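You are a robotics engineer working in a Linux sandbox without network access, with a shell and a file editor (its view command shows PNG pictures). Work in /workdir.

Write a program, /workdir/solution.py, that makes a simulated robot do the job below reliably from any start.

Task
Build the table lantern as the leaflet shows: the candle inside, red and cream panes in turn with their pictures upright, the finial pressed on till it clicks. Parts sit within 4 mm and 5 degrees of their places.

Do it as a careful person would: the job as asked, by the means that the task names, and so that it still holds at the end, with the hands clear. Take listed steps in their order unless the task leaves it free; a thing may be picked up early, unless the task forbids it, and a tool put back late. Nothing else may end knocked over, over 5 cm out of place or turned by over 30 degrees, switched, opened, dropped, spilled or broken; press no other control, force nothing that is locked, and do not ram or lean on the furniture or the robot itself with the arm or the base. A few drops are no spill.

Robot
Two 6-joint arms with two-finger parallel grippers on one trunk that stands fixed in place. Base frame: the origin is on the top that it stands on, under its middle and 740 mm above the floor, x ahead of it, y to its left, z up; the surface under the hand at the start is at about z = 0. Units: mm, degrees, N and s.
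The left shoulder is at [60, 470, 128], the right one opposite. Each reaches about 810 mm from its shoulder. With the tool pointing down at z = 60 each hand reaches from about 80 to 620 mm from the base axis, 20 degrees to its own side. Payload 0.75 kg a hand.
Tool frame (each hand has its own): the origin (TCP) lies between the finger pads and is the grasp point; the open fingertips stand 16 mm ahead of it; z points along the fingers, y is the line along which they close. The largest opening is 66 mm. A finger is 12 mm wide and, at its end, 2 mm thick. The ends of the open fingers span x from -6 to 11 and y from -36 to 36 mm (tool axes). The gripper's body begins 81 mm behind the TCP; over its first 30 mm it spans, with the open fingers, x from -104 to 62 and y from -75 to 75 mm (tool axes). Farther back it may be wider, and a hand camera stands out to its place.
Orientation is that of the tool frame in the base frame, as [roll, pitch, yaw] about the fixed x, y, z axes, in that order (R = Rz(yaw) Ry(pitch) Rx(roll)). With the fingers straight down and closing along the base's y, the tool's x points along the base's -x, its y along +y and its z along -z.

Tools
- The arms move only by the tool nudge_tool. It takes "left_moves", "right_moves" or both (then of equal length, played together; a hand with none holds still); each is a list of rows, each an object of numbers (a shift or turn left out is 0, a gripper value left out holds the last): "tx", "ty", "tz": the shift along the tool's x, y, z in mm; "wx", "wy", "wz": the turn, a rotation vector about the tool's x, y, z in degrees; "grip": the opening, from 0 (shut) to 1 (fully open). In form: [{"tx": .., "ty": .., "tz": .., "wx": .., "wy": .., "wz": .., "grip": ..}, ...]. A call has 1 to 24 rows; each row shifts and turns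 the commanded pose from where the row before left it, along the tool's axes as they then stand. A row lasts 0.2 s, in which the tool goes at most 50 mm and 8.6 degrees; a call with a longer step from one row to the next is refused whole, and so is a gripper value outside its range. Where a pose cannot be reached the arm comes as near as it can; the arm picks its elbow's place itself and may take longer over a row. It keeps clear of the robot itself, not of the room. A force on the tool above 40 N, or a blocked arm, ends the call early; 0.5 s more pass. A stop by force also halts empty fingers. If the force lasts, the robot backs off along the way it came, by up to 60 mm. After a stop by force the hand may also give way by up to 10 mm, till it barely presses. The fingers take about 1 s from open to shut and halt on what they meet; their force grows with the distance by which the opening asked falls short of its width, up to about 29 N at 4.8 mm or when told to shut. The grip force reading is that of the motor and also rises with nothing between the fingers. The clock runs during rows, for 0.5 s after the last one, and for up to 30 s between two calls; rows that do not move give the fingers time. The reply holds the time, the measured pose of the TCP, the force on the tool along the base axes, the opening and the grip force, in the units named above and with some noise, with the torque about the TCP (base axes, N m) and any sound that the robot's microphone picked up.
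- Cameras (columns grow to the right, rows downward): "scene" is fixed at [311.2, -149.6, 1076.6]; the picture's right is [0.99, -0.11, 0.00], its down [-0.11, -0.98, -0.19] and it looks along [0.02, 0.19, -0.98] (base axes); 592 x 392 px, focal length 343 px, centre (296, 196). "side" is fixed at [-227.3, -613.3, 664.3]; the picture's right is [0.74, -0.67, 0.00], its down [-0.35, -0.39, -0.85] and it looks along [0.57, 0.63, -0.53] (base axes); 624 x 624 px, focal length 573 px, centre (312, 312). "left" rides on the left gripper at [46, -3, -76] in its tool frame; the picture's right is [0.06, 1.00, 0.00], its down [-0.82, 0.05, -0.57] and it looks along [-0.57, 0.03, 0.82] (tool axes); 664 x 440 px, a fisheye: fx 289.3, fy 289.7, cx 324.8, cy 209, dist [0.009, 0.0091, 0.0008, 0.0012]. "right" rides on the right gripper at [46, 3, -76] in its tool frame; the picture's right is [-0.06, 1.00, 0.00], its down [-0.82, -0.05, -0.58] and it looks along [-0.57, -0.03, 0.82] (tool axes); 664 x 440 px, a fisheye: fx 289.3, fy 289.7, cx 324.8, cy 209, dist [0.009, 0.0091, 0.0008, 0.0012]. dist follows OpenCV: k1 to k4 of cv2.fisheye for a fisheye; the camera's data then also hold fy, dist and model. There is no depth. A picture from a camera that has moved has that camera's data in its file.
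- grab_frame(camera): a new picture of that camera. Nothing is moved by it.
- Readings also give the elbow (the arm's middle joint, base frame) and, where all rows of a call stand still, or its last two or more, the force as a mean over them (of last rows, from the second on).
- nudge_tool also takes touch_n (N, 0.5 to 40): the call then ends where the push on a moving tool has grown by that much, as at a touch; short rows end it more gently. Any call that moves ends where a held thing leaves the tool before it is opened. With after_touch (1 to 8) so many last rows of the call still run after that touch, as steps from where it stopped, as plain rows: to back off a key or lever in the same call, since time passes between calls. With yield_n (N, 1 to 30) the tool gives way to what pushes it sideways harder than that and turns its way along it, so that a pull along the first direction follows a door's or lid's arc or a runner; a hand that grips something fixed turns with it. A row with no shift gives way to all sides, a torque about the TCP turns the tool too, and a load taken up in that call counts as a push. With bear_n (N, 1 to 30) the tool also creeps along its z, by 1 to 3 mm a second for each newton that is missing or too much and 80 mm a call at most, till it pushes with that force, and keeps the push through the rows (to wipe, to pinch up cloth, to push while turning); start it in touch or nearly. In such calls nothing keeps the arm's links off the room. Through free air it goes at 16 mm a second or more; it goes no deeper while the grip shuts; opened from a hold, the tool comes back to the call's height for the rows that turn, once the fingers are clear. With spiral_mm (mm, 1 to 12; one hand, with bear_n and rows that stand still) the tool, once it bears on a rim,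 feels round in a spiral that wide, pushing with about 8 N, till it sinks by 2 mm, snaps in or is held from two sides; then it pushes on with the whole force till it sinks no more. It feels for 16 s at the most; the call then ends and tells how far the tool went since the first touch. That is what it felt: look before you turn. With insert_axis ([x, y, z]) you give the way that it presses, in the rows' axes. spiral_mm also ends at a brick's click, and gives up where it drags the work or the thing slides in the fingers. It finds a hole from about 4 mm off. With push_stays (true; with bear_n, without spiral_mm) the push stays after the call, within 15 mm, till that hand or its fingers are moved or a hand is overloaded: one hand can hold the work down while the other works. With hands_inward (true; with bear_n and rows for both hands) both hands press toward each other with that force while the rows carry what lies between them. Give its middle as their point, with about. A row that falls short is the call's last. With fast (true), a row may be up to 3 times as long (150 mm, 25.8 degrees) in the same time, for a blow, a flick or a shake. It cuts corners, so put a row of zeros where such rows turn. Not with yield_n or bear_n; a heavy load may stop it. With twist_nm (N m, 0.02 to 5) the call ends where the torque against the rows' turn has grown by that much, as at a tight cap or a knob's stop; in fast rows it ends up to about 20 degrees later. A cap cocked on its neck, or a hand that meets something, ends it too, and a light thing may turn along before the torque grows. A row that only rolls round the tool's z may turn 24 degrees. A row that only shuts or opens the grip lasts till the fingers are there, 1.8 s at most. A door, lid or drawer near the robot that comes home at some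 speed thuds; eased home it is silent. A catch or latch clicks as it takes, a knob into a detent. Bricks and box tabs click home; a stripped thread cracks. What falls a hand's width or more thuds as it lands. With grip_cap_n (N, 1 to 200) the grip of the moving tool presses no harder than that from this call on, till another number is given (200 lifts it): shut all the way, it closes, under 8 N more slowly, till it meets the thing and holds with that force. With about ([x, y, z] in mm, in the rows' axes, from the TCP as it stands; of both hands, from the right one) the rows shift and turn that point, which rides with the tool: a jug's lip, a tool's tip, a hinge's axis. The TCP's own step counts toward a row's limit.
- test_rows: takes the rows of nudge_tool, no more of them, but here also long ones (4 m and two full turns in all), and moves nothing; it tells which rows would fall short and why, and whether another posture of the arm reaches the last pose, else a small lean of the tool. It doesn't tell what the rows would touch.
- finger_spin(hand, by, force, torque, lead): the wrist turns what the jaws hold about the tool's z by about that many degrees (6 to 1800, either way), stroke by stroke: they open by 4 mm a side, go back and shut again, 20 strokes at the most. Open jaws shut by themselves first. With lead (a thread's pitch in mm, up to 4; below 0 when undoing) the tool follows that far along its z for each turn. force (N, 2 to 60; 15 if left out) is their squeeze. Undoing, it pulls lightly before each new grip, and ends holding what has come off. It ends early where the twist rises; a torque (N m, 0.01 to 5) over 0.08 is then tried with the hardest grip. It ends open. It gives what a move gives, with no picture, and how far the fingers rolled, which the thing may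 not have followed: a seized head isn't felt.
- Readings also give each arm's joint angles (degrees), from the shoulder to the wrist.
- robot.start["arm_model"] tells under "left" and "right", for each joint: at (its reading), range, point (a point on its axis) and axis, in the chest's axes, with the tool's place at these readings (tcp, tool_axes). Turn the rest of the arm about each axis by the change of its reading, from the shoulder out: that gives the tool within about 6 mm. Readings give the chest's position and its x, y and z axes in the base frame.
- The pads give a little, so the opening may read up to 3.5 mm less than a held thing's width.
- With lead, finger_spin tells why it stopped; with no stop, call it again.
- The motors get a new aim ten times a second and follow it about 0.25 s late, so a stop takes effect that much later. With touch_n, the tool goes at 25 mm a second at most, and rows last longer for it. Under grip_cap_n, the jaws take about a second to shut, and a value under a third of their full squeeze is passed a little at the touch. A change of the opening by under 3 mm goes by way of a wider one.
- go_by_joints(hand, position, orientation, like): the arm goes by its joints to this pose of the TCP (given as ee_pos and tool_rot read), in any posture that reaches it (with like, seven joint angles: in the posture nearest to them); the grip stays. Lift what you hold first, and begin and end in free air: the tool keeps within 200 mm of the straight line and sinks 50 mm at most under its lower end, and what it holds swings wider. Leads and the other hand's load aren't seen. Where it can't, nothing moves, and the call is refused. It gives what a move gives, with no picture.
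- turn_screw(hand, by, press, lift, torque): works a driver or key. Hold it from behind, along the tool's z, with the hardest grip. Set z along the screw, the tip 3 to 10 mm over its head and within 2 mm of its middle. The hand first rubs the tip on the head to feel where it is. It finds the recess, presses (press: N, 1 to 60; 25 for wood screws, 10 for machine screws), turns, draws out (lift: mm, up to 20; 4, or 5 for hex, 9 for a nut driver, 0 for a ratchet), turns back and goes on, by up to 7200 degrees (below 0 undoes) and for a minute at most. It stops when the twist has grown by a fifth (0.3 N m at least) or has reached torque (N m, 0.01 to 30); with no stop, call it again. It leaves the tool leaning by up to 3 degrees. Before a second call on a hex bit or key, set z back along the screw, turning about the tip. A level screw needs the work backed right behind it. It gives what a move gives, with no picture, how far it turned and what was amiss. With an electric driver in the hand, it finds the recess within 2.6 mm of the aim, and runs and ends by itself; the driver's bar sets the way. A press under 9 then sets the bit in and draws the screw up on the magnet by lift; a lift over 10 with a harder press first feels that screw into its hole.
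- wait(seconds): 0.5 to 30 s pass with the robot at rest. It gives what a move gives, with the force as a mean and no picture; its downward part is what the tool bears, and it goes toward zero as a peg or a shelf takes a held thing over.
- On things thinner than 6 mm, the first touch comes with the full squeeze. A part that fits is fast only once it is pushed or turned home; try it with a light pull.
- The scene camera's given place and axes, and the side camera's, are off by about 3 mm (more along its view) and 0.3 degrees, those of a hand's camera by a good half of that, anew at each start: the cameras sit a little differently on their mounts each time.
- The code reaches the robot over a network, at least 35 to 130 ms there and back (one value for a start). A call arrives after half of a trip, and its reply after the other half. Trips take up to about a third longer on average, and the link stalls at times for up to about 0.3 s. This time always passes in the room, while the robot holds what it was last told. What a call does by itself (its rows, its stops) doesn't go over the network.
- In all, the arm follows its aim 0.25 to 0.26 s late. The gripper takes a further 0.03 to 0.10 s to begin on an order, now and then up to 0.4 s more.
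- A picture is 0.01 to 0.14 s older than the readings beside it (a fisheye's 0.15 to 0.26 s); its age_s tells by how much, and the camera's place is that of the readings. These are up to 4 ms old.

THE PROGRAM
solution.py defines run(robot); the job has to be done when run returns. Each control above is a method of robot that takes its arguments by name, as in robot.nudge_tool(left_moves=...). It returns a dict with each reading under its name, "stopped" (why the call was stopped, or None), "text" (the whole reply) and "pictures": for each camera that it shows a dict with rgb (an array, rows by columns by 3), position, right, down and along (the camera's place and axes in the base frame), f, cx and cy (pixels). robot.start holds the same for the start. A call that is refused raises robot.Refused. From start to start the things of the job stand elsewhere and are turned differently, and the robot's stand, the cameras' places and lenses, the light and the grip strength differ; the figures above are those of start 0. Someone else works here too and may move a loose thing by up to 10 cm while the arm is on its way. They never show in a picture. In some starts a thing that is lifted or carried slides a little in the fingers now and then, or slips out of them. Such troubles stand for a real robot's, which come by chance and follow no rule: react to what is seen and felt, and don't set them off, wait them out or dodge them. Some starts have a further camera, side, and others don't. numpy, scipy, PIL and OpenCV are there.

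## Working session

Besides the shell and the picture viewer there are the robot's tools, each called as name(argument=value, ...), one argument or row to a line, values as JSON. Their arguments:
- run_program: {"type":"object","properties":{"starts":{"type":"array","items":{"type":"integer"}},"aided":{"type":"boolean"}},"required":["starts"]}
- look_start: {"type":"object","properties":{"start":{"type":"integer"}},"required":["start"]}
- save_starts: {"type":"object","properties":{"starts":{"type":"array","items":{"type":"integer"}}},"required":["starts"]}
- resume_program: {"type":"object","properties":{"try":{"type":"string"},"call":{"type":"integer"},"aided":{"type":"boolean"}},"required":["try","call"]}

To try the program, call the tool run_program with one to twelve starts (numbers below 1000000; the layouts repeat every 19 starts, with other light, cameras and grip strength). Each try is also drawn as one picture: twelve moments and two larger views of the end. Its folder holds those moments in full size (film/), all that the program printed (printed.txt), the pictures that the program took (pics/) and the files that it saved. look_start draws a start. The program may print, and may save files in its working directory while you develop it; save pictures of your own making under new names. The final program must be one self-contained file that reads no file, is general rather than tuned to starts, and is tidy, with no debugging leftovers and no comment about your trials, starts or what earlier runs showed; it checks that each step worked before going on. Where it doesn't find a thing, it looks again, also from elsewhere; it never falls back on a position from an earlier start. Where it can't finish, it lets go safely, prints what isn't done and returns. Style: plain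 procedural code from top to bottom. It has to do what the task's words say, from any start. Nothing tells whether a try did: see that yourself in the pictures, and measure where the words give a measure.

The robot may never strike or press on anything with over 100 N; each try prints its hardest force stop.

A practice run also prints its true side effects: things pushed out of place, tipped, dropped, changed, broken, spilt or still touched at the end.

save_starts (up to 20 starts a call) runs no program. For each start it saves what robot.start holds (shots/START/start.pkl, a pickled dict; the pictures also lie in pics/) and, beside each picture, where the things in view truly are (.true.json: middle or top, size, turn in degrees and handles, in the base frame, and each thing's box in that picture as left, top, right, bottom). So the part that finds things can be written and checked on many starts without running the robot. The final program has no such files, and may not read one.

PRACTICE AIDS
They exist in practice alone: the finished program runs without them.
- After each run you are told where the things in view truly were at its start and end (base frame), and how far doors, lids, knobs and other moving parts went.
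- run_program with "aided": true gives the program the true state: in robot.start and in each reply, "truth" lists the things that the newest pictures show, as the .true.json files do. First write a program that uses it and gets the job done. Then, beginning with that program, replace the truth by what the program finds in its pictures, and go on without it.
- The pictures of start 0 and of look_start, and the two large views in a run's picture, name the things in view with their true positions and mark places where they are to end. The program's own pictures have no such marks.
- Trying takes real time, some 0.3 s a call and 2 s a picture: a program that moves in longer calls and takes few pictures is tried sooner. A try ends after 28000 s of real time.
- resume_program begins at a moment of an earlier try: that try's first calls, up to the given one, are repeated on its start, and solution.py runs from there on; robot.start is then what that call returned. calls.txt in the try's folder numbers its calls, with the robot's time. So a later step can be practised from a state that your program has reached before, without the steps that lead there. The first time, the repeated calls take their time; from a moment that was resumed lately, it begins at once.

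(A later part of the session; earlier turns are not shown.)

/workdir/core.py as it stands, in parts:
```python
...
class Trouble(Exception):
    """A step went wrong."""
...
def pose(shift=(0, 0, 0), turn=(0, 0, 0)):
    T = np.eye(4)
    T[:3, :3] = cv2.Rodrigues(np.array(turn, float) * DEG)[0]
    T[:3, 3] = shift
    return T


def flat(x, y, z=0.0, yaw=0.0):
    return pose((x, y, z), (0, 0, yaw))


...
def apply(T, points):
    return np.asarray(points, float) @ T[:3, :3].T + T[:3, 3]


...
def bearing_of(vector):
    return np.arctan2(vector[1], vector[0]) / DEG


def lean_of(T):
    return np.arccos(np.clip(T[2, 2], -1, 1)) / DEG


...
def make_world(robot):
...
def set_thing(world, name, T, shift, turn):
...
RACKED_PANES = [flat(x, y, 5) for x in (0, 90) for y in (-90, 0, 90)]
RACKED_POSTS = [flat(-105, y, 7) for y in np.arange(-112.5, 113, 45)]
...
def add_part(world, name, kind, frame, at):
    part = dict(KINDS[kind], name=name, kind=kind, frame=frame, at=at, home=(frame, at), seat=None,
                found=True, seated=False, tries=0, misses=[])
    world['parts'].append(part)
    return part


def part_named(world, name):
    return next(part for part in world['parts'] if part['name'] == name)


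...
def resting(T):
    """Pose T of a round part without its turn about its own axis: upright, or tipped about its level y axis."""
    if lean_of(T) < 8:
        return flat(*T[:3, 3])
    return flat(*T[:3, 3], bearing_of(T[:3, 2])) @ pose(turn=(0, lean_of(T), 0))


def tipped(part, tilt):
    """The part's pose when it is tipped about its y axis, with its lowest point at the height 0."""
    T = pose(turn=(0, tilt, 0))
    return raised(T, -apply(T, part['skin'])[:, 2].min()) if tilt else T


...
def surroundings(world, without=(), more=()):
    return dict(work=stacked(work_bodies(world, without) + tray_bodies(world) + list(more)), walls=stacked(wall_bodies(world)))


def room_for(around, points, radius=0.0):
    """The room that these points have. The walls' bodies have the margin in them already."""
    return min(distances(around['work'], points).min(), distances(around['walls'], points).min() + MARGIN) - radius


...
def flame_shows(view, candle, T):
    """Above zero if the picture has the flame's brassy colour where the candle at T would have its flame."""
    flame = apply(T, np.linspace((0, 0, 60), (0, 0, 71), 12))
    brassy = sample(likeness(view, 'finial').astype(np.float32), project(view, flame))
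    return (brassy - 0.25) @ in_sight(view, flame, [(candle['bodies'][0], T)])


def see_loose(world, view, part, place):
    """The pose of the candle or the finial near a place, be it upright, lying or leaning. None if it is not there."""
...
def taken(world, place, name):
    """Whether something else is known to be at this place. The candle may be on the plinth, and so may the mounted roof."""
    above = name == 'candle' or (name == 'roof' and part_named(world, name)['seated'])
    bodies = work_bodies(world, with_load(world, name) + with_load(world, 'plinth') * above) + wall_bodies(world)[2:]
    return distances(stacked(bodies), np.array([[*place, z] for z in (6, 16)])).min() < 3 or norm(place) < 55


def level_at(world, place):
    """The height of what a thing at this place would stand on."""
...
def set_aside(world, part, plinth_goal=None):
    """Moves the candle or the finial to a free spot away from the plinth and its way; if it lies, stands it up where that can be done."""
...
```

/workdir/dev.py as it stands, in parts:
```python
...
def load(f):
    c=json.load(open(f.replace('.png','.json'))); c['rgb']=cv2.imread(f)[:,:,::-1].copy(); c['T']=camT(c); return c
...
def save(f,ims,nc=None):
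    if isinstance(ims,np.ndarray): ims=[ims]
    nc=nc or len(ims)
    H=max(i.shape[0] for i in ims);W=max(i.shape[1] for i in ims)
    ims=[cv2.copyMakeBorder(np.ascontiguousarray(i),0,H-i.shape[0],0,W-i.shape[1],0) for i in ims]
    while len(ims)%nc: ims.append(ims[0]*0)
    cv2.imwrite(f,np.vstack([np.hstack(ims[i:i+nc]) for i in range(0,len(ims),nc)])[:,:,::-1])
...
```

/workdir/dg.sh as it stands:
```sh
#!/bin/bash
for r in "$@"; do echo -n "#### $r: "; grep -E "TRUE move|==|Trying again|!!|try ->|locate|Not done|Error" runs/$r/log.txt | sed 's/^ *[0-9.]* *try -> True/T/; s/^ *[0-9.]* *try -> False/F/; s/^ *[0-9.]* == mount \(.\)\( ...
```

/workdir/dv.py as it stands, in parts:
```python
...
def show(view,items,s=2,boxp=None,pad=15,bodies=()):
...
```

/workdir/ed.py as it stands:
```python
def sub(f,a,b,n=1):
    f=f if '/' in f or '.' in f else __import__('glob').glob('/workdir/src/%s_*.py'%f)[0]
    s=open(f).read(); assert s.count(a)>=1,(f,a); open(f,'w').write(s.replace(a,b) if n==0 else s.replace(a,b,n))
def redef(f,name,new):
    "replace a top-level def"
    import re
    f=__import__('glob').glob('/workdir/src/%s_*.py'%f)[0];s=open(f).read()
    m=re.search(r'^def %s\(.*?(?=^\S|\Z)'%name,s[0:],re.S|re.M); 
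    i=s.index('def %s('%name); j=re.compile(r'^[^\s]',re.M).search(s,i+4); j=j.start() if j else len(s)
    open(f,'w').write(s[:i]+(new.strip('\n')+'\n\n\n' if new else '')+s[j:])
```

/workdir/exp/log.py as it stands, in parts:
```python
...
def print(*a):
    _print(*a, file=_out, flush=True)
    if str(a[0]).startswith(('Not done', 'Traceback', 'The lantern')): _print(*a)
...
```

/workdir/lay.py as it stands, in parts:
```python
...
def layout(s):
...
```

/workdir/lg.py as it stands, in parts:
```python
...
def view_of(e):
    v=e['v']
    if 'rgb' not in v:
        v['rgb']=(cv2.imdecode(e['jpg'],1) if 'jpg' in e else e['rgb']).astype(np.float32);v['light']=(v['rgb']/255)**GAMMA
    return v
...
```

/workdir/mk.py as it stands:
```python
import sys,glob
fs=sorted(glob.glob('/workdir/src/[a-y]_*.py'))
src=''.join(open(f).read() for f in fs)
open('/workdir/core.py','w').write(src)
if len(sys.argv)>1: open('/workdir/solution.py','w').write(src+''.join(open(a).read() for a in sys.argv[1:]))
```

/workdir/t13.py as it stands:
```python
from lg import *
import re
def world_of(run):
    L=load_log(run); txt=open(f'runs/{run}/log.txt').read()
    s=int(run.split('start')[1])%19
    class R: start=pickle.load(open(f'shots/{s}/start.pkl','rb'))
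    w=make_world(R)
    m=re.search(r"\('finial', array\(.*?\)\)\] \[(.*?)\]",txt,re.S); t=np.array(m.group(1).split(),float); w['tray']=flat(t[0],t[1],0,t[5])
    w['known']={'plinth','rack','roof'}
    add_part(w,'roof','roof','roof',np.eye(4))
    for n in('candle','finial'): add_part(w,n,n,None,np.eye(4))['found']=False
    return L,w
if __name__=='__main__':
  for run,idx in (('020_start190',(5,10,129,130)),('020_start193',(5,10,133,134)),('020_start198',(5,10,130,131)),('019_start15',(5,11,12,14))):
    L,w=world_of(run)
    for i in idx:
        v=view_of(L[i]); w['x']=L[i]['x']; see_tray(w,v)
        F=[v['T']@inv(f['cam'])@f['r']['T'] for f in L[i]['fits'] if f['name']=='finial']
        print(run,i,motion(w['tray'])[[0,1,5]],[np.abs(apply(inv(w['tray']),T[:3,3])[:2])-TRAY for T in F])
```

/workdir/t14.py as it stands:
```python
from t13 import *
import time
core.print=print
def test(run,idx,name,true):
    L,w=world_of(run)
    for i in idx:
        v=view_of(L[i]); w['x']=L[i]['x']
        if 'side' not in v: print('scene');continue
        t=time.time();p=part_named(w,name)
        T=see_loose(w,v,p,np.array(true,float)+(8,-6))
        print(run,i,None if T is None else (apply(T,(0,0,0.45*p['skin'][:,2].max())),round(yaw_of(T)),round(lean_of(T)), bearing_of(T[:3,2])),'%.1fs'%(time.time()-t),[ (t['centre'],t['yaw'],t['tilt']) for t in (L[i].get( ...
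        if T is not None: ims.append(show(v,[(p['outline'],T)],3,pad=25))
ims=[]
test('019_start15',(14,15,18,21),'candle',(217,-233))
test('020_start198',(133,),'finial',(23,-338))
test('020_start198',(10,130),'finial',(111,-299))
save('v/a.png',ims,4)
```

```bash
        raise Trouble('the plinth was not where it had been')
    straight(world, side, plinth @ grasp, 4, mover=go_on)
    set_grip(world, side, 0)
    start = tool_pose(world, side)
    for share in (0.5, 0.8, 1.0) if abs(world[side]['opening'] - 51) < 4 else ():
        path = line_path(world, side, [pose(share * pull) @ start], 4)
        if path is None or not (drive(world, side, path, False) if share == 0.5 else go_on(world, side, path)):
            break
    drive(world, side, [world[side]['q']], False)
    set_thing(world, 'plinth', flat(*(plinth + tool_pose(world, side) - start)[:2, 3], 0, yaw_of(plinth)), 5, 4)
    set_grip(world, side, 66)
    rise(world, side, 50)
    if see(world, look_at(world, side, apply(thing_pose(world, 'plinth'), (0, 0, DECK))), 'plinth') is None:
        locate(world, 'plinth')


def make_room(world):
    """Draws the plinth within reach, moving the candle or the finial first if it is in the way."""
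    free_hands(world)
    small = [part_named(world, name) for name in ('candle', 'finial')]
    for part in small:
        if not part['found']:
            locate(world, part['name'])
    if not plinth_within(world, 492, 568, 182):
        here, place = thing_pose(world, 'plinth')[:2, 3], building_place(world)
        for part in small:
            if off_line(middle_of(world, part)[:2], here, place) < FLANGE_RADIUS + 28:
                set_aside(world, part, place)
        drag_plinth(world, place)
    if not plinth_within(world, 496, 580, 170):
        raise Trouble('the plinth is not within easy reach')


def ready_finial(world):
    """Makes sure that the finial can still be taken once the lantern's walls are up."""
    free_hands(world)
    locate(world, 'finial')
    plinth = thing_pose(world, 'plinth')
    plan_mount(world, part_named(world, 'finial'), plinth @ ROOF_SEAT, FINIAL_SEAT, [(LANTERN_BODY, plinth)])


# ---------------------------------------------------------------- the job

def persist(step, world, *arguments, tries=8):
    for left in reversed(range(tries)):
        try:
            return step(world, *arguments)
        except Trouble as trouble:
            if not left:
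                raise
            print('Trying again: %s.' % trouble)


def mount_candle(world):
    """The plinth can be drawn near only while its well is empty."""
    candle = part_named(world, 'candle')
    if not plinth_within(world, 498, 584, 168) and candle['frame'] != 'plinth':
        make_room(world)
    mount(world, candle, CANDLE_SEAT)


def build_order(world):
    """The parts after the candle with their seats, in the leaflet's order; within a step the far seats come first."""
    def far_first(seats):
        return sorted(seats, key=lambda seat: -norm((thing_pose(world, 'plinth') @ seat)[:3, 3] - shoulder_of(world, 'left')))

    def near_first(parts):
        return sorted(parts, key=lambda part: part['at'][1, 3])

    panes = [part for part in world['parts'] if part['kind'] == 'pane']
    return [*zip(near_first([pane for pane in panes if pane['red']]), far_first(PANE_SEATS[::2])),
            *zip(near_first([pane for pane in panes if not pane['red']]), far_first(PANE_SEATS[1::2])),
            *zip(near_first([part for part in world['parts'] if part['kind'] == 'post']), far_first(POST_SEATS)),
            (part_named(world, 'roof'), ROOF_SEAT), (part_named(world, 'finial'), FINIAL_SEAT)]


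def withdraw(world, side):
    """Leaves a hand empty and clear of the work. What cannot be put back is let go where it is."""
    part = held_part(world, side)
    try:
        if part:
            persist(set_down, world, part, tries=1)
    except Trouble:
        if held_part(world, side):
            let_go(world, part, None, part_pose(world, part))
    persist(park, world, side, tries=3)


def run(robot):
    world = make_world(robot)
    try:
        persist(survey, world, tries=3)
        for step in (make_room, mount_candle, ready_finial):
            persist(step, world)
        for part, seat in build_order(world):
            persist(mount, world, part, seat)
        persist(fasten_finial, world, tries=3)
        print('The lantern is built.')
    except Trouble as trouble:
        left = [part['name'] for part in world['parts'] if not part['seated']] if world['parts'] else ['any part']
        print('Not done: %s. Not in place: %s.' % (trouble, ', '.join(left) or "the finial's click"))
    for side in SIDES:
        try:
            withdraw(world, side)
        except Trouble as trouble:
            print('Not done: %s.' % trouble)
E
python3 - <<'E'
import sys; sys.path.insert(0,'/workdir')
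from ed import *
f='exp/log.py'
sub(f,"_wrap('scene_view', _keep)","_wrap('clear_scene_view', _keep)")
sub(f,"('locate', 'confirm', 'drag_plinth')","('locate', 'confirm_large', 'confirm_small', 'drag_plinth')")
sub(f,"if not isinstance(x, list)]","if not isinstance(x, (list, dict))]")
sub(f,"_wrap('mount', lambda r, w, p, f, s: _where(w, p, s))","_wrap('mount', lambda r, w, p, s: _where(w, p, s))\n_wrap('seat_miss', lambda r, w, v, p: print('   ', p['name'], 'sits off by', r))\n_wrap('see_loose', lambda r, w, v, p, place: print('    loose', p['name'], None if r is None else (r[:3, 3], r[:3, 2])))\n_wrap('see_tray', lambda r, w, v: w['tray'] is None or print('    tray', motion(w['tray'])[[0, 1, 5]]))")
s=open(f).read();i=s.index("_wrap('plan_carry'");j=s.index('\n',i)
s=s[:i]+"_wrap('plan_carry', lambda r, w, p, *a, **k: print(T_(), ' plan', p['name'], '%.2f' % r['cost'], *([r['side'], r['hold']['style'], round(lean_of(r['hold']['grasp'] @ np.diag([1, -1, -1, 1]))), r['hold']['tilt'], r['turn'], round(yaw_of(r['end']))] if 'side' in r else [])))"+s[j:]
s=s.replace("lambda r, w, s, p, f, seat, aim:","lambda r, w, p, aim:").replace("lambda w, s, p, f, seat, aim:","lambda w, p, aim:")
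s=s.replace("startswith(('Not done', 'Traceback'))","startswith(('Not done', 'Traceback', 'The lantern'))")
open(f,'w').write(s)
sub('dg.sh','Trouble|','Trying again|');sub('dg.sh','s/^Trouble: ','s/^Trying again: ')
s=open('off.py').read()
s=s.replace("""p=min(w['parts'],key=lambda p:norm(apply(part_pose(w,p),p['grip'])-tool_pose(w,side)[:3,3]));o=p['width'] if norm(apply(part_pose(w,p),p['grip'])-tool_pose(w,side)[:3,3])<5 else 52""",
"""c=[(norm((part_pose(w,p)@flat(0,0,0,t)@h['grasp']-tool_pose(w,side))[:3,3]),h['width']) for p in w['parts'] for h in p['holds'] for t in(0,180)];d,o=min(c);o=o if d<5 else 52""")
s=s.replace("w['sounds']='click';","").replace("core.drive=drive;","core.press_home=lambda w,s:w.update(sounds='click');core.see_tray=lambda *a:None\n    def loc(w,n,sc=None):\n        p=part_named(w,n);p['found']=True\n        if lean_of(p['at'])<30: p['at']=flat(*p['at'][:2,3],level_at(w,p['at'][:2,3]))\n    core.locate=loc;core.drive=drive;")
s=s.replace("def pc(w,p,*a):\n        r=core.pc(w,p,*a)","def pc(w,p,*a,**k):\n        r=core.pc(w,p,*a,**k)").replace("r['side'][0]+'%d'%round(lean_of(r['grasp']@","r['side'][0]+r['hold']['style'][0].replace('t','')+'%d'%round(lean_of(r['hold']['grasp']@")
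s=s.replace("lambda w,p,k:(out.append('ASIDE'),core.sa(w,p,k))","lambda w,p,*k:(out.append('ASIDE'),core.sa(w,p,*k))")
s=s.replace("add_part(w,n,n,None,flat(*L[n][:3,3]))","add_part(w,n,n,None,resting(L[n]))")
s=s.replace("        for part,seat in build_order(w): persist(mount,w,part,'roof' if part['kind']=='finial' else 'plinth',seat,tries=1)","        mount_candle(w);ready_finial(w)\n        for part,seat in build_order(w): persist(mount,w,part,seat,tries=1)")
open('off.py','w').write(s)
E
python3 mk.py exp/log.py; python3 -m pyflakes core.py 2>&1 | head; (OMP_NUM_THREADS=1 python3 off.py 0 1 2 3 4 5 6 7 8 9 > o1.txt 2>&1 &  OMP_NUM_THREADS=1 python3 off.py 10 11 12 13 14 15 16 17 18 > o2.txt 2>&1; wait); cat o1.txt o2.txt
```

```text
python3.13: No module named pyflakes
0 drag[-112.   48.] ca0.0l10 fi0.2r10 pa0.5l20 pa0.6l20 pa0.7l20 pa0.3l20 pa0.4l20 pa0.1l20 po0.6l28 po0.8l28 po0.2l20 po0.2l20 po0.2l20 po0.3l20 ro0.0r10 fi0.2r10 cpu 5 sim 579
1 drag[-94.  29.] ca0.6r10 fi0.0r10 pa0.5l20 pa0.7l20 pa0.7l15 pa0.2l20 pa0.3l20 pa0.1l20 po0.6l28 po0.4l20 po0.2l20 po0.2l20 po0.2l20 po0.3l20 ro0.1r10 fi0.0r10 cpu 5 sim 587
2 ASIDE ca0.6l10 drag[-76.   3.] ca0.0l10 fi2.5r20 pa0.6l20 pa0.6l20 pa0.6l20 pa0.1l20 pa0.2l20 pa0.2l20 po0.7l28 po0.8l28 po0.2l20 po0.2l20 po0.3l20 po0.4l20 ro0.3r20 fi2.5r20 cpu 5 sim 612
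3 drag[-54.  24.] ca0.1r10 fi2.1r20 pa0.5l20 pa0.8l20 pa1.2l20 pa0.3l20 pa0.4l20 pa0.3l20 po0.7l28 po0.8l28 po0.2l20 po0.7l20 po1.5l28 po2.1l28 ro0.1r10 fi2.0r20 cpu 7 sim 629
4 drag[-87.   7.] ca0.0l10 fi0.5r20 pa0.5l20 pa0.7l20 pa0.6l20 pa0.2l20 pa0.3l20 pa0.1l20 po0.5l28 po0.1l20 po0.2l20 po0.2l20 po0.2l20 po0.2l20 ro0.3r20 fi0.5r20 cpu 5 sim 574
5 drag[-57.  44.] ca0.1r10 fi0.1r10 pa0.5l20 pa0.7l20 pa1.3l20 pa0.3l20 pa0.3l20 pa0.2l20 po0.7l28 po0.7l28 po0.2l20 po0.4l20 po0.9l20 po0.8l20 ro0.0r10 fi0.1r10 cpu 6 sim 613
6 drag[-9. 27.] ca0.1r10 fi0.5r10 pa0.6l20 pa0.8l20 pa1.3l20 pa0.2l20 pa0.4l20 pa0.2l20 po0.6l28 po0.4l20 po0.2l20 po0.4l20 po0.9l20 po0.8l20 ro0.0r10 fi0.5r10 cpu 7 sim 611
7 drag[-17.  23.] ca0.7r20 fi1.4r10 pa0.5l20 pa0.9l20 pa1.1l20 pa0.2l20 pa0.4l20 pa0.6l20 po0.6l28 po0.3l20 po0.3l20 po1.0l28 po2.2l28 po1.4l28 ro0.1r10 fi1.4r10 cpu 7 sim 611
8 drag[-35.  34.] ca0.1r10 fi1.6r10 pa0.4l20 pa0.8l20 pa1.2l20 pa0.3l20 pa0.4l20 pa0.4l20 po0.6l28 po0.5l20 po0.3l20 po0.8l20 po1.7l28 po1.9l28 ro0.0r10 fi1.6r10 cpu 7 sim 616
9 drag[-37.  48.] ca0.1r10 fiinf ASIDE fi1.8rb10 fi0.1r10 pa0.4l20 pa0.8l20 pa1.2l20 pa0.3l20 pa0.4l20 pa0.5l20 po0.6l28 po0.5l20 po0.3l20 po1.0l28 po2.2l28 po1.4l28 ro0.1r10 fi0.1r10 cpu 8 sim 657
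10 ASIDE fi0.1l10 drag[-150.   17.] ca0.3r10 fi0.1l10 pa0.6l20 pa0.7l20 pa0.5l20 pa0.1l20 pa0.2l20 pa0.2l20 po0.6l28 po0.8l28 po0.2l20 po0.2l20 po0.2l20 po0.3l20 ro0.0r10 fi0.1l10 cpu 5 sim 623
11 drag[17.  4.] ca0.0r10 fi0.2r10 pa0.6l20 pa0.6l20 pa0.5l20 pa0.1l20 pa0.2l20 pa0.3l20 po0.0l20 po0.2l20 po0.6l20 po0.2l20 po0.3l20 po0.4l20 ro0.0r10 fi0.2r10 cpu 5 sim 586
12 drag[-76.   8.] ca0.3r10 fiinf ASIDE fi0.0r10 fi0.3l20 pa0.5l20 pa0.6l20 pa0.6l20 pa0.3l20 pa0.2l20 pa0.1l20 po0.5l20 po0.6l20 po0.2l20 po0.2l20 po0.3l20 po0.4l20 ro0.3r20 fi0.3l20 cpu 6 sim 618
13 drag[-2. 22.] ca0.0l10 fi0.6r10 pa0.5l20 pa1.0l20 pa1.2l20 pa0.2l20 pa0.4l20 pa0.3l20 po0.6l28 po0.3l20 po0.8l20 po0.6l20 po1.5l28 po1.4l28 ro0.0r10 fi0.6r10 cpu 6 sim 608
14 drag[ 0. -0.] ca0.0r10 fi0.1l10 pa0.5l20 pa0.6l20 pa0.5l20 pa0.1l20 pa0.2l20 pa0.3l20 po0.1l20 po0.2l20 po0.4l20 po0.2l20 po0.3l20 po0.4l20 ro0.0r10 fi0.0l10 cpu 5 sim 566
15 drag[ 0. -0.] ca0.9r10 fi0.3r20 pa0.6l20 pa0.8l20 pa0.8l20 pa0.1l20 pa0.3l20 pa0.2l20 po0.6l28 po0.6l20 po0.2l20 po0.4l20 po0.5l20 po0.7l20 ro0.3r10 fi0.3r20 cpu 6 sim 569
16 drag[-43.   3.] ca0.0r10 fi1.8r20 pa0.5l20 pa0.6l20 pa0.7l20 pa0.4l20 pa0.4l20 pa0.2l20 po0.7l28 po0.8l28 po0.2l20 po0.2l20 po0.3l20 po0.4l20 ro0.4r20 fi1.7r20 cpu 6 sim 589
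17 drag[ 0. -0.] ca0.1l10 fi0.8r20 pa0.6l20 pa0.7l20 pa1.3l20 pa0.1l20 pa0.3l20 pa0.8l20 po0.3l20 po0.5l20 po0.2l20 po1.3l28 po0.9l20 po0.8l20 ro0.0r10 fi0.8r10 cpu 5 sim 575
18 drag[-20.  46.] ca0.1r10 fi0.3r10 pa0.7l20 pa0.7l20 pa0.6l15 pa0.1l20 pa0.2l20 pa0.2l20 po0.6l28 po0.7l28 po0.2l20 po0.2l20 po0.2l20 po0.3l20 ro0.0r10 fi0.2r10 cpu 5 sim 592
```

```bash
cd /workdir; python3 - <<'E'
from ed import *
sub('j',"""    above = name == 'candle' or (name == 'roof' and part_named(world, name)['seated'])
""","""    above = name in ('candle', 'roof') and part_named(world, name)['seat'] is not None
""")
sub('j',"The candle may be on the plinth, and so may the mounted roof.","Once carried, the candle and the roof may be on the plinth.")
E
python3 mk.py exp/log.py; python3 t14.py; cat > t15.py <<'E'
from off import *
import off
rng=np.random.default_rng(int(sys.argv[1]))
for k in range(int(sys.argv[2])):
    s=int(rng.integers(19));L=layout(s);n=('candle','finial')[k%2]
    st=pickle.load(open(f'shots/{s}/start.pkl','rb'))
    class R: start=st
    w=make_world(R)
    for m in('plinth','rack','roof'): set_thing(w,m,L[m],1,1)
    w['tray']=L['rack']@flat(-17,-538);w['leaflet']=L['rack']@flat(160,-250)
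    for j,at in enumerate(RACKED_PANES): add_part(w,'pane%d'%j,'pane','rack',at)
    for j,at in enumerate(RACKED_POSTS): add_part(w,'post%d'%j,'post','rack',at)
    add_part(w,'roof','roof','roof',np.eye(4))
    for m in('candle','finial'): add_part(w,m,m,None,resting(L[m]))
    p=part_named(w,n)
    for _ in range(100):
        xy=L[n][:2,3]+rng.uniform(-90,90,2);T=flat(*xy,level_at(w,xy),rng.uniform(0,360))@tipped(p,90)
        if room_for(surroundings(w,[n]),apply(T,p['skin']))>0.5 and level_at(w,xy)<10: break
    p['at']=T;t=time.time()
    got={}
    def g(w,p,plan): got.update(plan);raise Trouble('ok')
    core.grip=g
    try: set_aside(w,p)
    except Trouble as e: pass
    print(s,n,xy.round(),round(bearing_of(T[:3,2])),'room %.0f'%room_for(surroundings(w,[n]),apply(T,p['skin'])),*(['%.1f'%got['cost'],got['side'],round(lean_of(got['hold']['grasp']@np.diag([1,-1,-1,1]))),got['hold']['tilt']] if got else ['NONE']),'%.0fs'%(time.time()-t))
E
OMP_NUM_THREADS=1 python3 t15.py 0 40
```

```text
019_start15 14 (array([ 219.4 , -237.66,   23.15]), -111, 92, np.float64(68.62461521896283)) 1.1s [([217.0, -233.0, 24.0], -21.0, 90)]
019_start15 15 (array([ 219.3 , -237.89,   22.97]), -112, 92, np.float64(68.3321695651222)) 1.1s [([217.0, -233.0, 24.0], -21.0, 90)]
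019_start15 18 (array([ 219.77, -238.09,   24.01]), -112, 92, np.float64(67.97639066776411)) 1.1s [([217.0, -233.0, 24.0], -21.0, 90)]
019_start15 21 (array([ 220.58, -236.36,   23.62]), -112, 92, np.float64(68.11473914228023)) 1.1s [([217.0, -233.0, 24.0], -21.0, 90)]
020_start198 133 (array([  18.95, -333.72,   11.87]), -29, 90, np.float64(-28.804463565597406)) 1.3s [([23.0, -338.0, 12.0], 61.0, 90)]
020_start198 10 (array([ 112.25, -295.15,   13.36]), 0, 0, np.float64(0.0)) 0.4s [([111.0, -299.0, 20.0], -130.0, 0)]
020_start198 130 (array([ 110.88, -296.02,   17.01]), 0, 0, np.float64(0.0)) 0.4s [([111.0, -299.0, 20.0], -130.0, 0)]
16 candle [136. -36.] 6 room 56 1.5 right 60 -14 0s
12 finial [260. -47.] -23 room 29 1.7 right 60 -27 0s
5 candle [ -94. -119.] 12 room 57 4.3 right 115 -90 2s
15 finial [ 103. -140.] 152 room 28 4.0 right 90 -90 3s
7 candle [-15. -51.] -127 room 11 2.1 right 50 -8 0s
0 finial [ 214. -206.] -1 room 22 2.2 right 60 -27 0s
15 candle [ 165. -393.] -100 room 29 NONE 1s
18 finial [ 260. -322.] 175 room 30 3.4 right 70 27 1s
13 candle [435. -33.] -154 room 26 2.4 right 60 -14 0s
16 finial [ 145. -306.] 122 room 51 2.1 right 60 -27 0s
14 candle [ 213. -197.] -136 room 5 3.7 right 70 14 2s
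7 finial [ -55. -233.] -77 room 127 4.0 right 115 -90 2s
6 candle [  56. -274.] 121 room 66 1.8 right 55 5 0s
4 finial [ 138. -147.] -73 room 83 2.1 right 60 -27 0s
13 candle [283.   7.] 108 room 1 NONE 1s
4 finial [ 177. -209.] -134 room 52 3.3 right 70 27 1s
14 candle [132. -66.] 180 room 19 4.6 right 110 90 3s
17 finial [  68. -107.] -2 room 34 1.9 right 60 -27 0s
11 candle [244. -78.] 149 room 1 6.4 right 110 90 2s
18 finial [ 339. -375.] -49 room 1 NONE 1s
1 candle [ 209. -212.] 173 room 15 2.5 right 50 -8 0s
18 finial [ 207. -234.] -28 room 9 3.7 right 60 -27 1s
18 candle [  51. -148.] -139 room 96 2.3 right 60 -14 0s
5 finial [ -14. -100.] 6 room 47 NONE 1s
1 candle [ 126. -186.] -158 room 54 2.1 right 60 -14 0s
14 finial [345.  30.] -40 room 75 1.1 right 70 27 0s
4 candle [174. 112.] -158 room 64 2.8 left 60 -14 0s
4 finial [ 163. -154.] -65 room 54 1.9 right 60 -27 0s
15 candle [ 202. -264.] 52 room 1 NONE 1s
11 finial [ -6. -80.] 16 room 26 NONE 2s
11 candle [224. -70.] 4 room 9 NONE 1s
15 finial [  72. -180.] -125 room 56 2.9 right 70 27 0s
9 candle [ 92. -77.] 46 room 5 3.3 right 65 10 3s
5 finial [  58. -141.] -8 room 42 1.4 right 60 -27 0s
13 candle [323. -48.] -49 room 34 2.2 right 70 14 0s
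14 finial [457.  78.] 124 room 51 4.1 left 90 -90 1s
10 candle [  89. -297.] -43 room 42 5.0 right 115 -90 2s
18 finial [ 294. -348.] 142 room 2 NONE 1s
16 candle [188.  61.] 70 room 31 4.0 left 90 -90 2s
17 finial [  86. -125.] 32 room 32 2.0 right 70 27 0s
```

```bash
cd /workdir; cat > t16.py <<'E'
from t13 import *
L,w=world_of('019_start15');p=part_named(w,'candle');ims=[]
for i in (14,18):
    v=view_of(L[i]); w['x']=L[i]['x'];T=see_loose(w,v,p,np.array([217,-233.]))
    print(flame_shows(v,p,T),flame_shows(v,p,T@pose((0,0,57),(0,180,0))))
    ims.append(show(v,[(p['outline'],T),apply(T,np.linspace((0,0,57),(0,0,75),10))],4,pad=25))
save('v/a.png',ims,2)
E
python3 t16.py
```

```text
0.0 -2.7602196
1.8157775 -3.0
```

View /workdir/v/a.png

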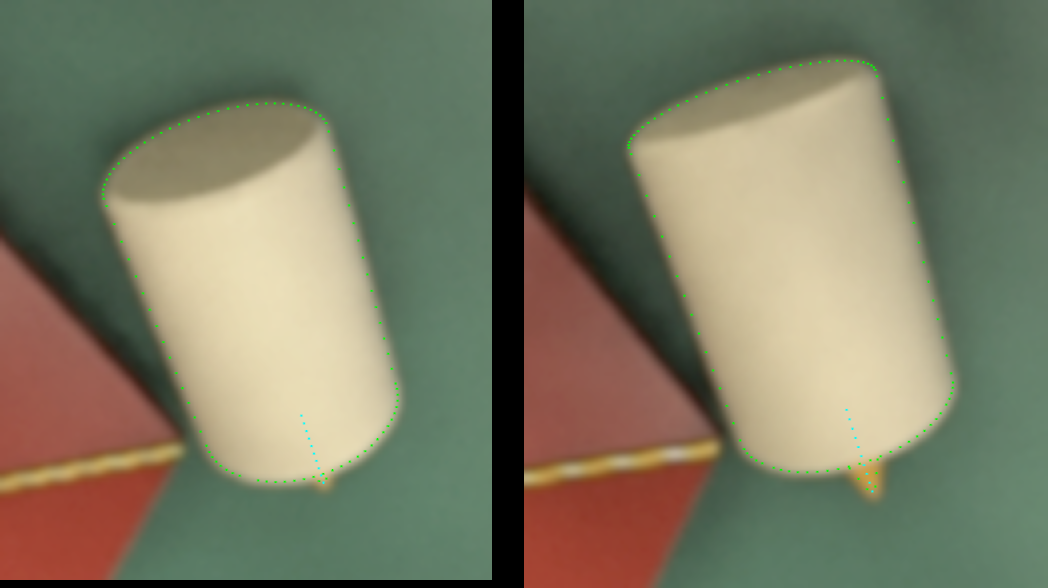

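run_program(
  starts=[190,193,198,15,106,197],
  aided=true,
)

```text
start 190: the program ran to its end; ended at 920 s after 692 calls; force stops 0; side effects: none; picture: runs/021_start190/film.png
truly, at the start (base frame, mm): lantern plinth middle [362.0, -28.0, 13.0], turned -86.0 degrees; battery candle middle [195.0, -83.0, 38.0], turned 151.0 degrees; lantern post middle [241.0, 372.0, 69.0], turned -90.0 degrees; red pane middle [346.0, 350.0, 62.0], turned -90.0 degrees; lantern post middle [241.0, 327.0, 69.0], turned -90.0 degrees; cream pane middle [436.0, 350.0, 62.0], turned -90.0 degrees; lantern post middle [241.0, 282.0, 69.0], turned -90.0 degrees; red pane middle [346.0, 260.0, 62.0], turned -90.0 degrees; lantern post middle [241.0, 237.0, 69.0], turned -90.0 degrees; cream pane middle [436.0, 260.0, 62.0], turned -90.0 degrees; lantern post middle [241.0, 192.0, 69.0], turned -90.0 degrees; red pane middle [346.0, 170.0, 62.0], turned -90.0 degrees; lantern post middle [241.0, 147.0, 69.0], turned -90.0 degrees; cream pane middle [436.0, 170.0, 62.0], turned -90.0 degrees; lantern roof middle [352.0, -305.0, 41.0], turned -93.0 degrees; brass finial middle [193.0, -184.0, 25.0], turned 65.0 degrees
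truly, at the end (base frame, mm): lantern plinth middle [258.0, 26.0, 13.0], turned -86.0 degrees; battery candle middle [258.0, 26.0, 48.0], turned 140.0 degrees; lantern post middle [253.0, 92.0, 76.0], turned -25.0 degrees; red pane middle [227.0, 71.0, 67.0], turned -146.0 degrees; lantern post middle [198.0, 54.0, 76.0], turned -40.0 degrees; cream pane middle [282.0, 77.0, 67.0], turned 154.0 degrees; lantern post middle [312.0, 63.0, 76.0], turned -10.0 degrees; red pane middle [317.0, 31.0, 67.0], turned -86.0 degrees; lantern post middle [203.0, -11.0, 76.0], turned -11.0 degrees; cream pane middle [200.0, 22.0, 67.0], turned -86.0 degrees; lantern post middle [317.0, -3.0, 76.0], turned -25.0 degrees; red pane middle [232.0, -28.0, 67.0], turned -26.0 degrees; lantern post middle [263.0, -40.0, 76.0], turned -101.0 degrees; cream pane middle [289.0, -21.0, 67.0], turned -146.0 degrees; lantern roof middle [257.0, 26.0, 162.0], turned -86.0 degrees; brass finial middle [257.0, 26.0, 204.0], turned -127.0 degrees
The lantern is built.

start 193: the program ran to its end; ended at 971 s after 674 calls; force stops 0; side effects: none; picture: runs/021_start193/film.png
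truly, at the start (base frame, mm): lantern plinth middle [289.0, -9.0, 13.0], turned -88.0 degrees; battery candle middle [119.0, 41.0, 38.0], turned 50.0 degrees; lantern post middle [180.0, 363.0, 69.0], turned -88.0 degrees; red pane middle [286.0, 345.0, 62.0], turned -88.0 degrees; lantern post middle [182.0, 318.0, 69.0], turned -88.0 degrees; cream pane middle [376.0, 348.0, 62.0], turned -88.0 degrees; lantern post middle [184.0, 273.0, 69.0], turned -88.0 degrees; red pane middle [289.0, 255.0, 62.0], turned -88.0 degrees; lantern post middle [185.0, 228.0, 69.0], turned -88.0 degrees; cream pane middle [379.0, 258.0, 62.0], turned -88.0 degrees; lantern post middle [187.0, 183.0, 69.0], turned -88.0 degrees; red pane middle [293.0, 165.0, 62.0], turned -88.0 degrees; lantern post middle [189.0, 138.0, 69.0], turned -88.0 degrees; cream pane middle [383.0, 169.0, 62.0], turned -88.0 degrees; lantern roof middle [285.0, -301.0, 41.0], turned -46.0 degrees; brass finial middle [119.0, -317.0, 20.0], turned 167.0 degrees
truly, at the end (base frame, mm): lantern plinth middle [245.0, 21.0, 13.0], turned -88.0 degrees; battery candle middle [244.0, 21.0, 48.0], turned 97.0 degrees; lantern post middle [242.0, 87.0, 76.0], turned -28.0 degrees; red pane middle [215.0, 69.0, 67.0], turned 32.0 degrees; lantern post middle [187.0, 51.0, 76.0], turned 39.0 degrees; cream pane middle [271.0, 72.0, 67.0], turned 152.0 degrees; lantern post middle [301.0, 56.0, 76.0], turned 137.0 degrees; red pane middle [303.0, 24.0, 67.0], turned 92.0 degrees; lantern post middle [189.0, -14.0, 76.0], turned 153.0 degrees; cream pane middle [188.0, 19.0, 67.0], turned -88.0 degrees; lantern post middle [304.0, -10.0, 76.0], turned -133.0 degrees; red pane middle [218.0, -29.0, 67.0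], turned 153.0 degrees; lantern post middle [248.0, -45.0, 76.0], turned 152.0 degrees; cream pane middle [276.0, -27.0, 67.0], turned -148.0 degrees; lantern roof middle [244.0, 21.0, 162.0], turned 32.0 degrees; brass finial middle [244.0, 21.0, 204.0], turned 39.0 degrees
The lantern is built.

start 198: the program ran to its end; ended at 952 s after 662 calls; force stops 0; side effects: none; picture: runs/021_start198/film.png
truly, at the start (base frame, mm): lantern plinth middle [260.0, -19.0, 13.0], turned 1.0 degrees; battery candle middle [90.0, -164.0, 38.0], turned -127.0 degrees; lantern post middle [166.0, 365.0, 69.0], turned -88.0 degrees; red pane middle [272.0, 346.0, 62.0], turned -88.0 degrees; lantern post middle [168.0, 320.0, 69.0], turned -88.0 degrees; cream pane middle [362.0, 349.0, 62.0], turned -88.0 degrees; lantern post middle [169.0, 275.0, 69.0], turned -88.0 degrees; red pane middle [274.0, 256.0, 62.0], turned -88.0 degrees; lantern post middle [170.0, 230.0, 69.0], turned -88.0 degrees; cream pane middle [364.0, 259.0, 62.0], turned -88.0 degrees; lantern post middle [171.0, 185.0, 69.0], turned -88.0 degrees; red pane middle [277.0, 166.0, 62.0], turned -88.0 degrees; lantern post middle [173.0, 140.0, 69.0], turned -88.0 degrees; cream pane middle [367.0, 169.0, 62.0], turned -88.0 degrees; lantern roof middle [323.0, -280.0, 41.0], turned -90.0 degrees; brass finial middle [111.0, -299.0, 20.0], turned -130.0 degrees
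truly, at the end (base frame, mm): lantern plinth middle [230.0, 18.0, 13.0], turned 2.0 degrees; battery candle middle [231.0, 18.0, 48.0], turned -155.0 degrees; lantern post middle [195.0, 74.0, 76.0], turned -43.0 degrees; red pane middle [180.0, 45.0, 67.0], turned 62.0 degrees; lantern post middle [261.0, 76.0, 76.0], turned 32.0 degrees; cream pane middle [229.0, 75.0, 67.0], turned -178.0 degrees; lantern post middle [164.0, 15.0, 76.0], turned 2.0 degrees; red pane middle [278.0, 48.0, 67.0], turned -58.0 degrees; lantern post middle [296.0, 20.0, 76.0], turned 2.0 degrees; cream pane middle [182.0, -13.0, 67.0], turned 122.0 degrees; lantern post middle [199.0, -40.0, 76.0], turned 32.0 degrees; red pane middle [232.0, -41.0, 67.0], turned 2.0 degrees; lantern post middle [265.0, -38.0, 76.0], turned 167.0 degrees; cream pane middle [281.0, -9.0, 67.0], turned -118.0 degrees; lantern roof middle [231.0, 18.0, 162.0], turned -118.0 degrees; brass finial middle [231.0, 18.0, 204.0], turned 127.0 degrees
The lantern is built.

start 15: the program ran to its end; ended at 901 s after 639 calls; force stops 0; side effects: none; picture: runs/021_start15/film.png
truly, at the start (base frame, mm): lantern plinth middle [263.0, 35.0, 13.0], turned 100.0 degrees; battery candle middle [185.0, -327.0, 43.0], turned 40.0 degrees; lantern post middle [191.0, 422.0, 69.0], turned -90.0 degrees; red pane middle [296.0, 400.0, 62.0], turned -90.0 degrees; lantern post middle [191.0, 377.0, 69.0], turned -90.0 degrees; cream pane middle [386.0, 400.0, 62.0], turned -90.0 degrees; lantern post middle [191.0, 332.0, 69.0], turned -90.0 degrees; red pane middle [296.0, 310.0, 62.0], turned -90.0 degrees; lantern post middle [191.0, 287.0, 69.0], turned -90.0 degrees; cream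 pane middle [386.0, 310.0, 62.0], turned -90.0 degrees; lantern post middle [191.0, 242.0, 69.0], turned -90.0 degrees; red pane middle [296.0, 220.0, 62.0], turned -90.0 degrees; lantern post middle [191.0, 197.0, 69.0], turned -90.0 degrees; cream pane middle [386.0, 220.0, 62.0], turned -90.0 degrees; lantern roof middle [327.0, -275.0, 41.0], turned 86.0 degrees; brass finial middle [96.0, -104.0, 20.0], turned 140.0 degrees
truly, at the end (base frame, mm): lantern plinth middle [263.0, 35.0, 13.0], turned 100.0 degrees; battery candle middle [263.0, 35.0, 48.0], turned 170.0 degrees; lantern post middle [252.0, 101.0, 76.0], turned -35.0 degrees; red pane middle [228.0, 77.0, 67.0], turned -140.0 degrees; lantern post middle [201.0, 58.0, 76.0], turned -35.0 degrees; cream pane middle [283.0, 89.0, 67.0], turned 160.0 degrees; lantern post middle [314.0, 78.0, 76.0], turned -5.0 degrees; red pane middle [322.0, 46.0, 67.0], turned -80.0 degrees; lantern post middle [212.0, -7.0, 76.0], turned -6.0 degrees; cream pane middle [207.0, 25.0, 67.0], turned -80.0 degrees; lantern post middle [325.0, 12.0, 76.0], turned -35.0 degrees; red pane middle [243.0, -21.0, 67.0], turned -20.0 degrees; lantern post middle [274.0, -30.0, 76.0], turned -5.0 degrees; cream pane middle [300.0, -9.0, 67.0], turned -140.0 degrees; lantern roof middle [263.0, 35.0, 162.0], turned 100.0 degrees; brass finial middle [263.0, 35.0, 204.0], turned -165.0 degrees
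The lantern is built.

start 106: the program ran to its end; ended at 879 s after 656 calls; force stops 0; side effects: none; picture: runs/021_start106/film.png
truly, at the start (base frame, mm): lantern plinth middle [173.0, 41.0, 13.0], turned -29.0 degrees; battery candle middle [239.0, -129.0, 43.0], turned -109.0 degrees; lantern post middle [247.0, 416.0, 69.0], turned -90.0 degrees; red pane middle [346.0, 400.0, 62.0], turned -90.0 degrees; lantern post middle [241.0, 377.0, 69.0], turned -90.0 degrees; cream pane middle [436.0, 400.0, 62.0], turned -90.0 degrees; lantern post middle [241.0, 332.0, 69.0], turned -90.0 degrees; red pane middle [346.0, 310.0, 62.0], turned -90.0 degrees; lantern post middle [241.0, 287.0, 69.0], turned -90.0 degrees; cream pane middle [436.0, 310.0, 62.0], turned -90.0 degrees; lantern post middle [241.0, 242.0, 69.0], turned -90.0 degrees; red pane middle [346.0, 220.0, 62.0], turned -90.0 degrees; lantern post middle [241.0, 197.0, 69.0], turned -90.0 degrees; cream pane middle [436.0, 220.0, 62.0], turned -90.0 degrees; lantern roof middle [373.0, -230.0, 41.0], turned -90.0 degrees; brass finial middle [11.0, -154.0, 20.0], turned 60.0 degrees
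truly, at the end (base frame, mm): lantern plinth middle [177.0, 45.0, 13.0], turned -27.0 degrees; battery candle middle [176.0, 44.0, 48.0], turned -90.0 degrees; lantern post middle [173.0, 110.0, 76.0], turned -72.0 degrees; red pane middle [203.0, 95.0, 67.0], turned 153.0 degrees; lantern post middle [118.0, 74.0, 76.0], turned -57.0 degrees; cream pane middle [146.0, 93.0, 67.0], turned -147.0 degrees; lantern post middle [232.0, 81.0, 76.0], turned -27.0 degrees; red pane middle [120.0, 41.0, 67.0], turned 93.0 degrees; lantern post middle [121.0, 8.0, 76.0], turned -102.0 degrees; cream pane middle [234.0, 48.0, 67.0], turned -87.0 degrees; lantern post middle [235.0, 15.0, 76.0], turned -132.0 degrees; red pane middle [209.0, -5.0, 67.0], turned -147.0 degrees; lantern post middle [180.0, -22.0, 76.0], turned -117.0 degrees; cream pane middle [150.0, -9.0, 67.0], turned 153.0 degrees; lantern roof middle [176.0, 44.0, 162.0], turned -27.0 degrees; brass finial middle [176.0, 44.0, 204.0], turned 147.0 degrees
The lantern is built.

start 197: the program ran to its end; ended at 956 s after 692 calls; force stops 0; side effects: none; picture: runs/021_start197/film.png
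truly, at the start (base frame, mm): lantern plinth middle [252.0, -3.0, 13.0], turned 174.0 degrees; battery candle middle [53.0, -82.0, 38.0], turned 32.0 degrees; lantern post middle [141.0, 372.0, 69.0], turned -90.0 degrees; red pane middle [246.0, 350.0, 62.0], turned -90.0 degrees; lantern post middle [141.0, 327.0, 69.0], turned -90.0 degrees; cream pane middle [336.0, 350.0, 62.0], turned -90.0 degrees; lantern post middle [141.0, 282.0, 69.0], turned -90.0 degrees; red pane middle [246.0, 260.0, 62.0], turned -90.0 degrees; lantern post middle [141.0, 237.0, 69.0], turned -90.0 degrees; cream pane middle [336.0, 260.0, 62.0], turned -90.0 degrees; lantern post middle [141.0, 192.0, 69.0], turned -90.0 degrees; red pane middle [246.0, 170.0, 62.0], turned -90.0 degrees; lantern post middle [141.0, 147.0, 69.0], turned -90.0 degrees; cream pane middle [336.0, 170.0, 62.0], turned -90.0 degrees; lantern roof middle [273.0, -280.0, 41.0], turned -90.0 degrees; brass finial middle [20.0, -293.0, 20.0], turned -38.0 degrees
truly, at the end (base frame, mm): lantern plinth middle [218.0, 17.0, 13.0], turned 176.0 degrees; battery candle middle [219.0, 16.0, 48.0], turned 31.0 degrees; lantern post middle [190.0, 76.0, 76.0], turned -49.0 degrees; red pane middle [169.0, 50.0, 67.0], turned 56.0 degrees; lantern post middle [256.0, 71.0, 76.0], turned 1.0 degrees; cream pane middle [223.0, 74.0, 67.0], turned 175.0 degrees; lantern post middle [153.0, 22.0, 76.0], turned 11.0 degrees; red pane middle [272.0, 43.0, 67.0], turned 116.0 degrees; lantern post middle [284.0, 12.0, 76.0], turned -5.0 degrees; cream pane middle [167.0, -8.0, 67.0], turned 115.0 degrees; lantern post middle [181.0, -38.0, 76.0], turned 26.0 degrees; red pane middle [214.0, -43.0, 67.0], turned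 -4.0 degrees; lantern post middle [247.0, -43.0, 76.0], turned 11.0 degrees; cream pane middle [266.0, -16.0, 67.0], turned -124.0 degrees; lantern roof middle [220.0, 16.0, 162.0], turned 176.0 degrees; brass finial middle [220.0, 16.0, 204.0], turned -178.0 degrees
The lantern is built.
```

```bash
cd /workdir; cp -r src bak/src_021; ./dg.sh $(cd runs; ls -d 021*)
```

```text
#### 021_start106: Lpl Lro Lfi Lca 99.0 TRUE move lantern plinth [173.0, 41.0, 13.0] -29.0 -> [177.0, 45.0, 13.0] -27.0 0 ca:T Lfi re:T re:T re:T cr:T cr:T cr:T po:T po:FT po:T po:T po:T po:T ro:T fi:T snap 
#### 021_start15: Lpl Lro Lfi Lca ca:T Lfi re:FT re:FT re:T cr:T cr:T cr:T po:T po:T po:T po:T po:T po:T ro:T fi:T snap 
#### 021_start190: Lpl Lro Lfi Lca 103.1 TRUE move lantern plinth [362.0, -28.0, 13.0] -86.0 -> [257.0, 26.0, 13.0] -86.0 0 ca:T Lfi 151.7 == set_aside finial Lfi 191.5 TRUE move brass finial [120.0, -137.0, 59.0] 155.0 -> [122.0, -135.0, 20.0] 155.0 0 re:T re:FFFT re:T cr:FT cr:T cr:T po:T po:T po:T po:T po:T po:T ro:T 874.7 TRUE move lantern roof [256.0, 25.0, 165.0] -86.0 -> [257.0, 26.0, 162.0] -86.0 0 fi:T snap 915.0 TRUE move brass finial [256.0, 25.0, 205.0] -127.0 -> [257.0, 26.0, 204.0] -127.0 0 
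#### 021_start193: Lpl Lro Lfi Lca 103.0 TRUE move lantern plinth [289.0, -9.0, 13.0] -88.0 -> [245.0, 21.0, 13.0] -88.0 0 ca:T Lfi re:T re:FFT re:T cr:T cr:T cr:FT po:T po:T po:T po:T po:T po:T ro:T fi:T snap 
#### 021_start197: Lpl Lro Lfi Lca 93.8 TRUE move lantern plinth [252.0, -3.0, 13.0] 174.0 -> [218.0, 17.0, 13.0] 176.0 0 ca:T Lfi re:T re:T re:T cr:T cr:FT cr:T po:T po:T po:T po:T po:T po:T ro:T 901.8 TRUE move lantern roof [219.0, 17.0, 163.0] 176.0 -> [220.0, 16.0, 162.0] 176.0 0 fi:T snap 
#### 021_start198: Lpl Lro Lfi Lca 106.7 TRUE move lantern plinth [260.0, -19.0, 13.0] 1.0 -> [230.0, 18.0, 13.0] 2.0 0 ca:120.0 TRUE move battery candle [90.0, -164.0, 38.0] -127.0 -> [19.0, -235.0, 38.0] -126.0 0 <the candle is not where it was.> ca:Lca T Lfi re:T re:FT re:T cr:T cr:T cr:T po:FT po:T po:T po:T po:T po:T ro:T 900.2 TRUE move lantern roof [230.0, 18.0, 167.0] -118.0 -> [231.0, 18.0, 162.0] -118.0 0 fi:T snap 
```

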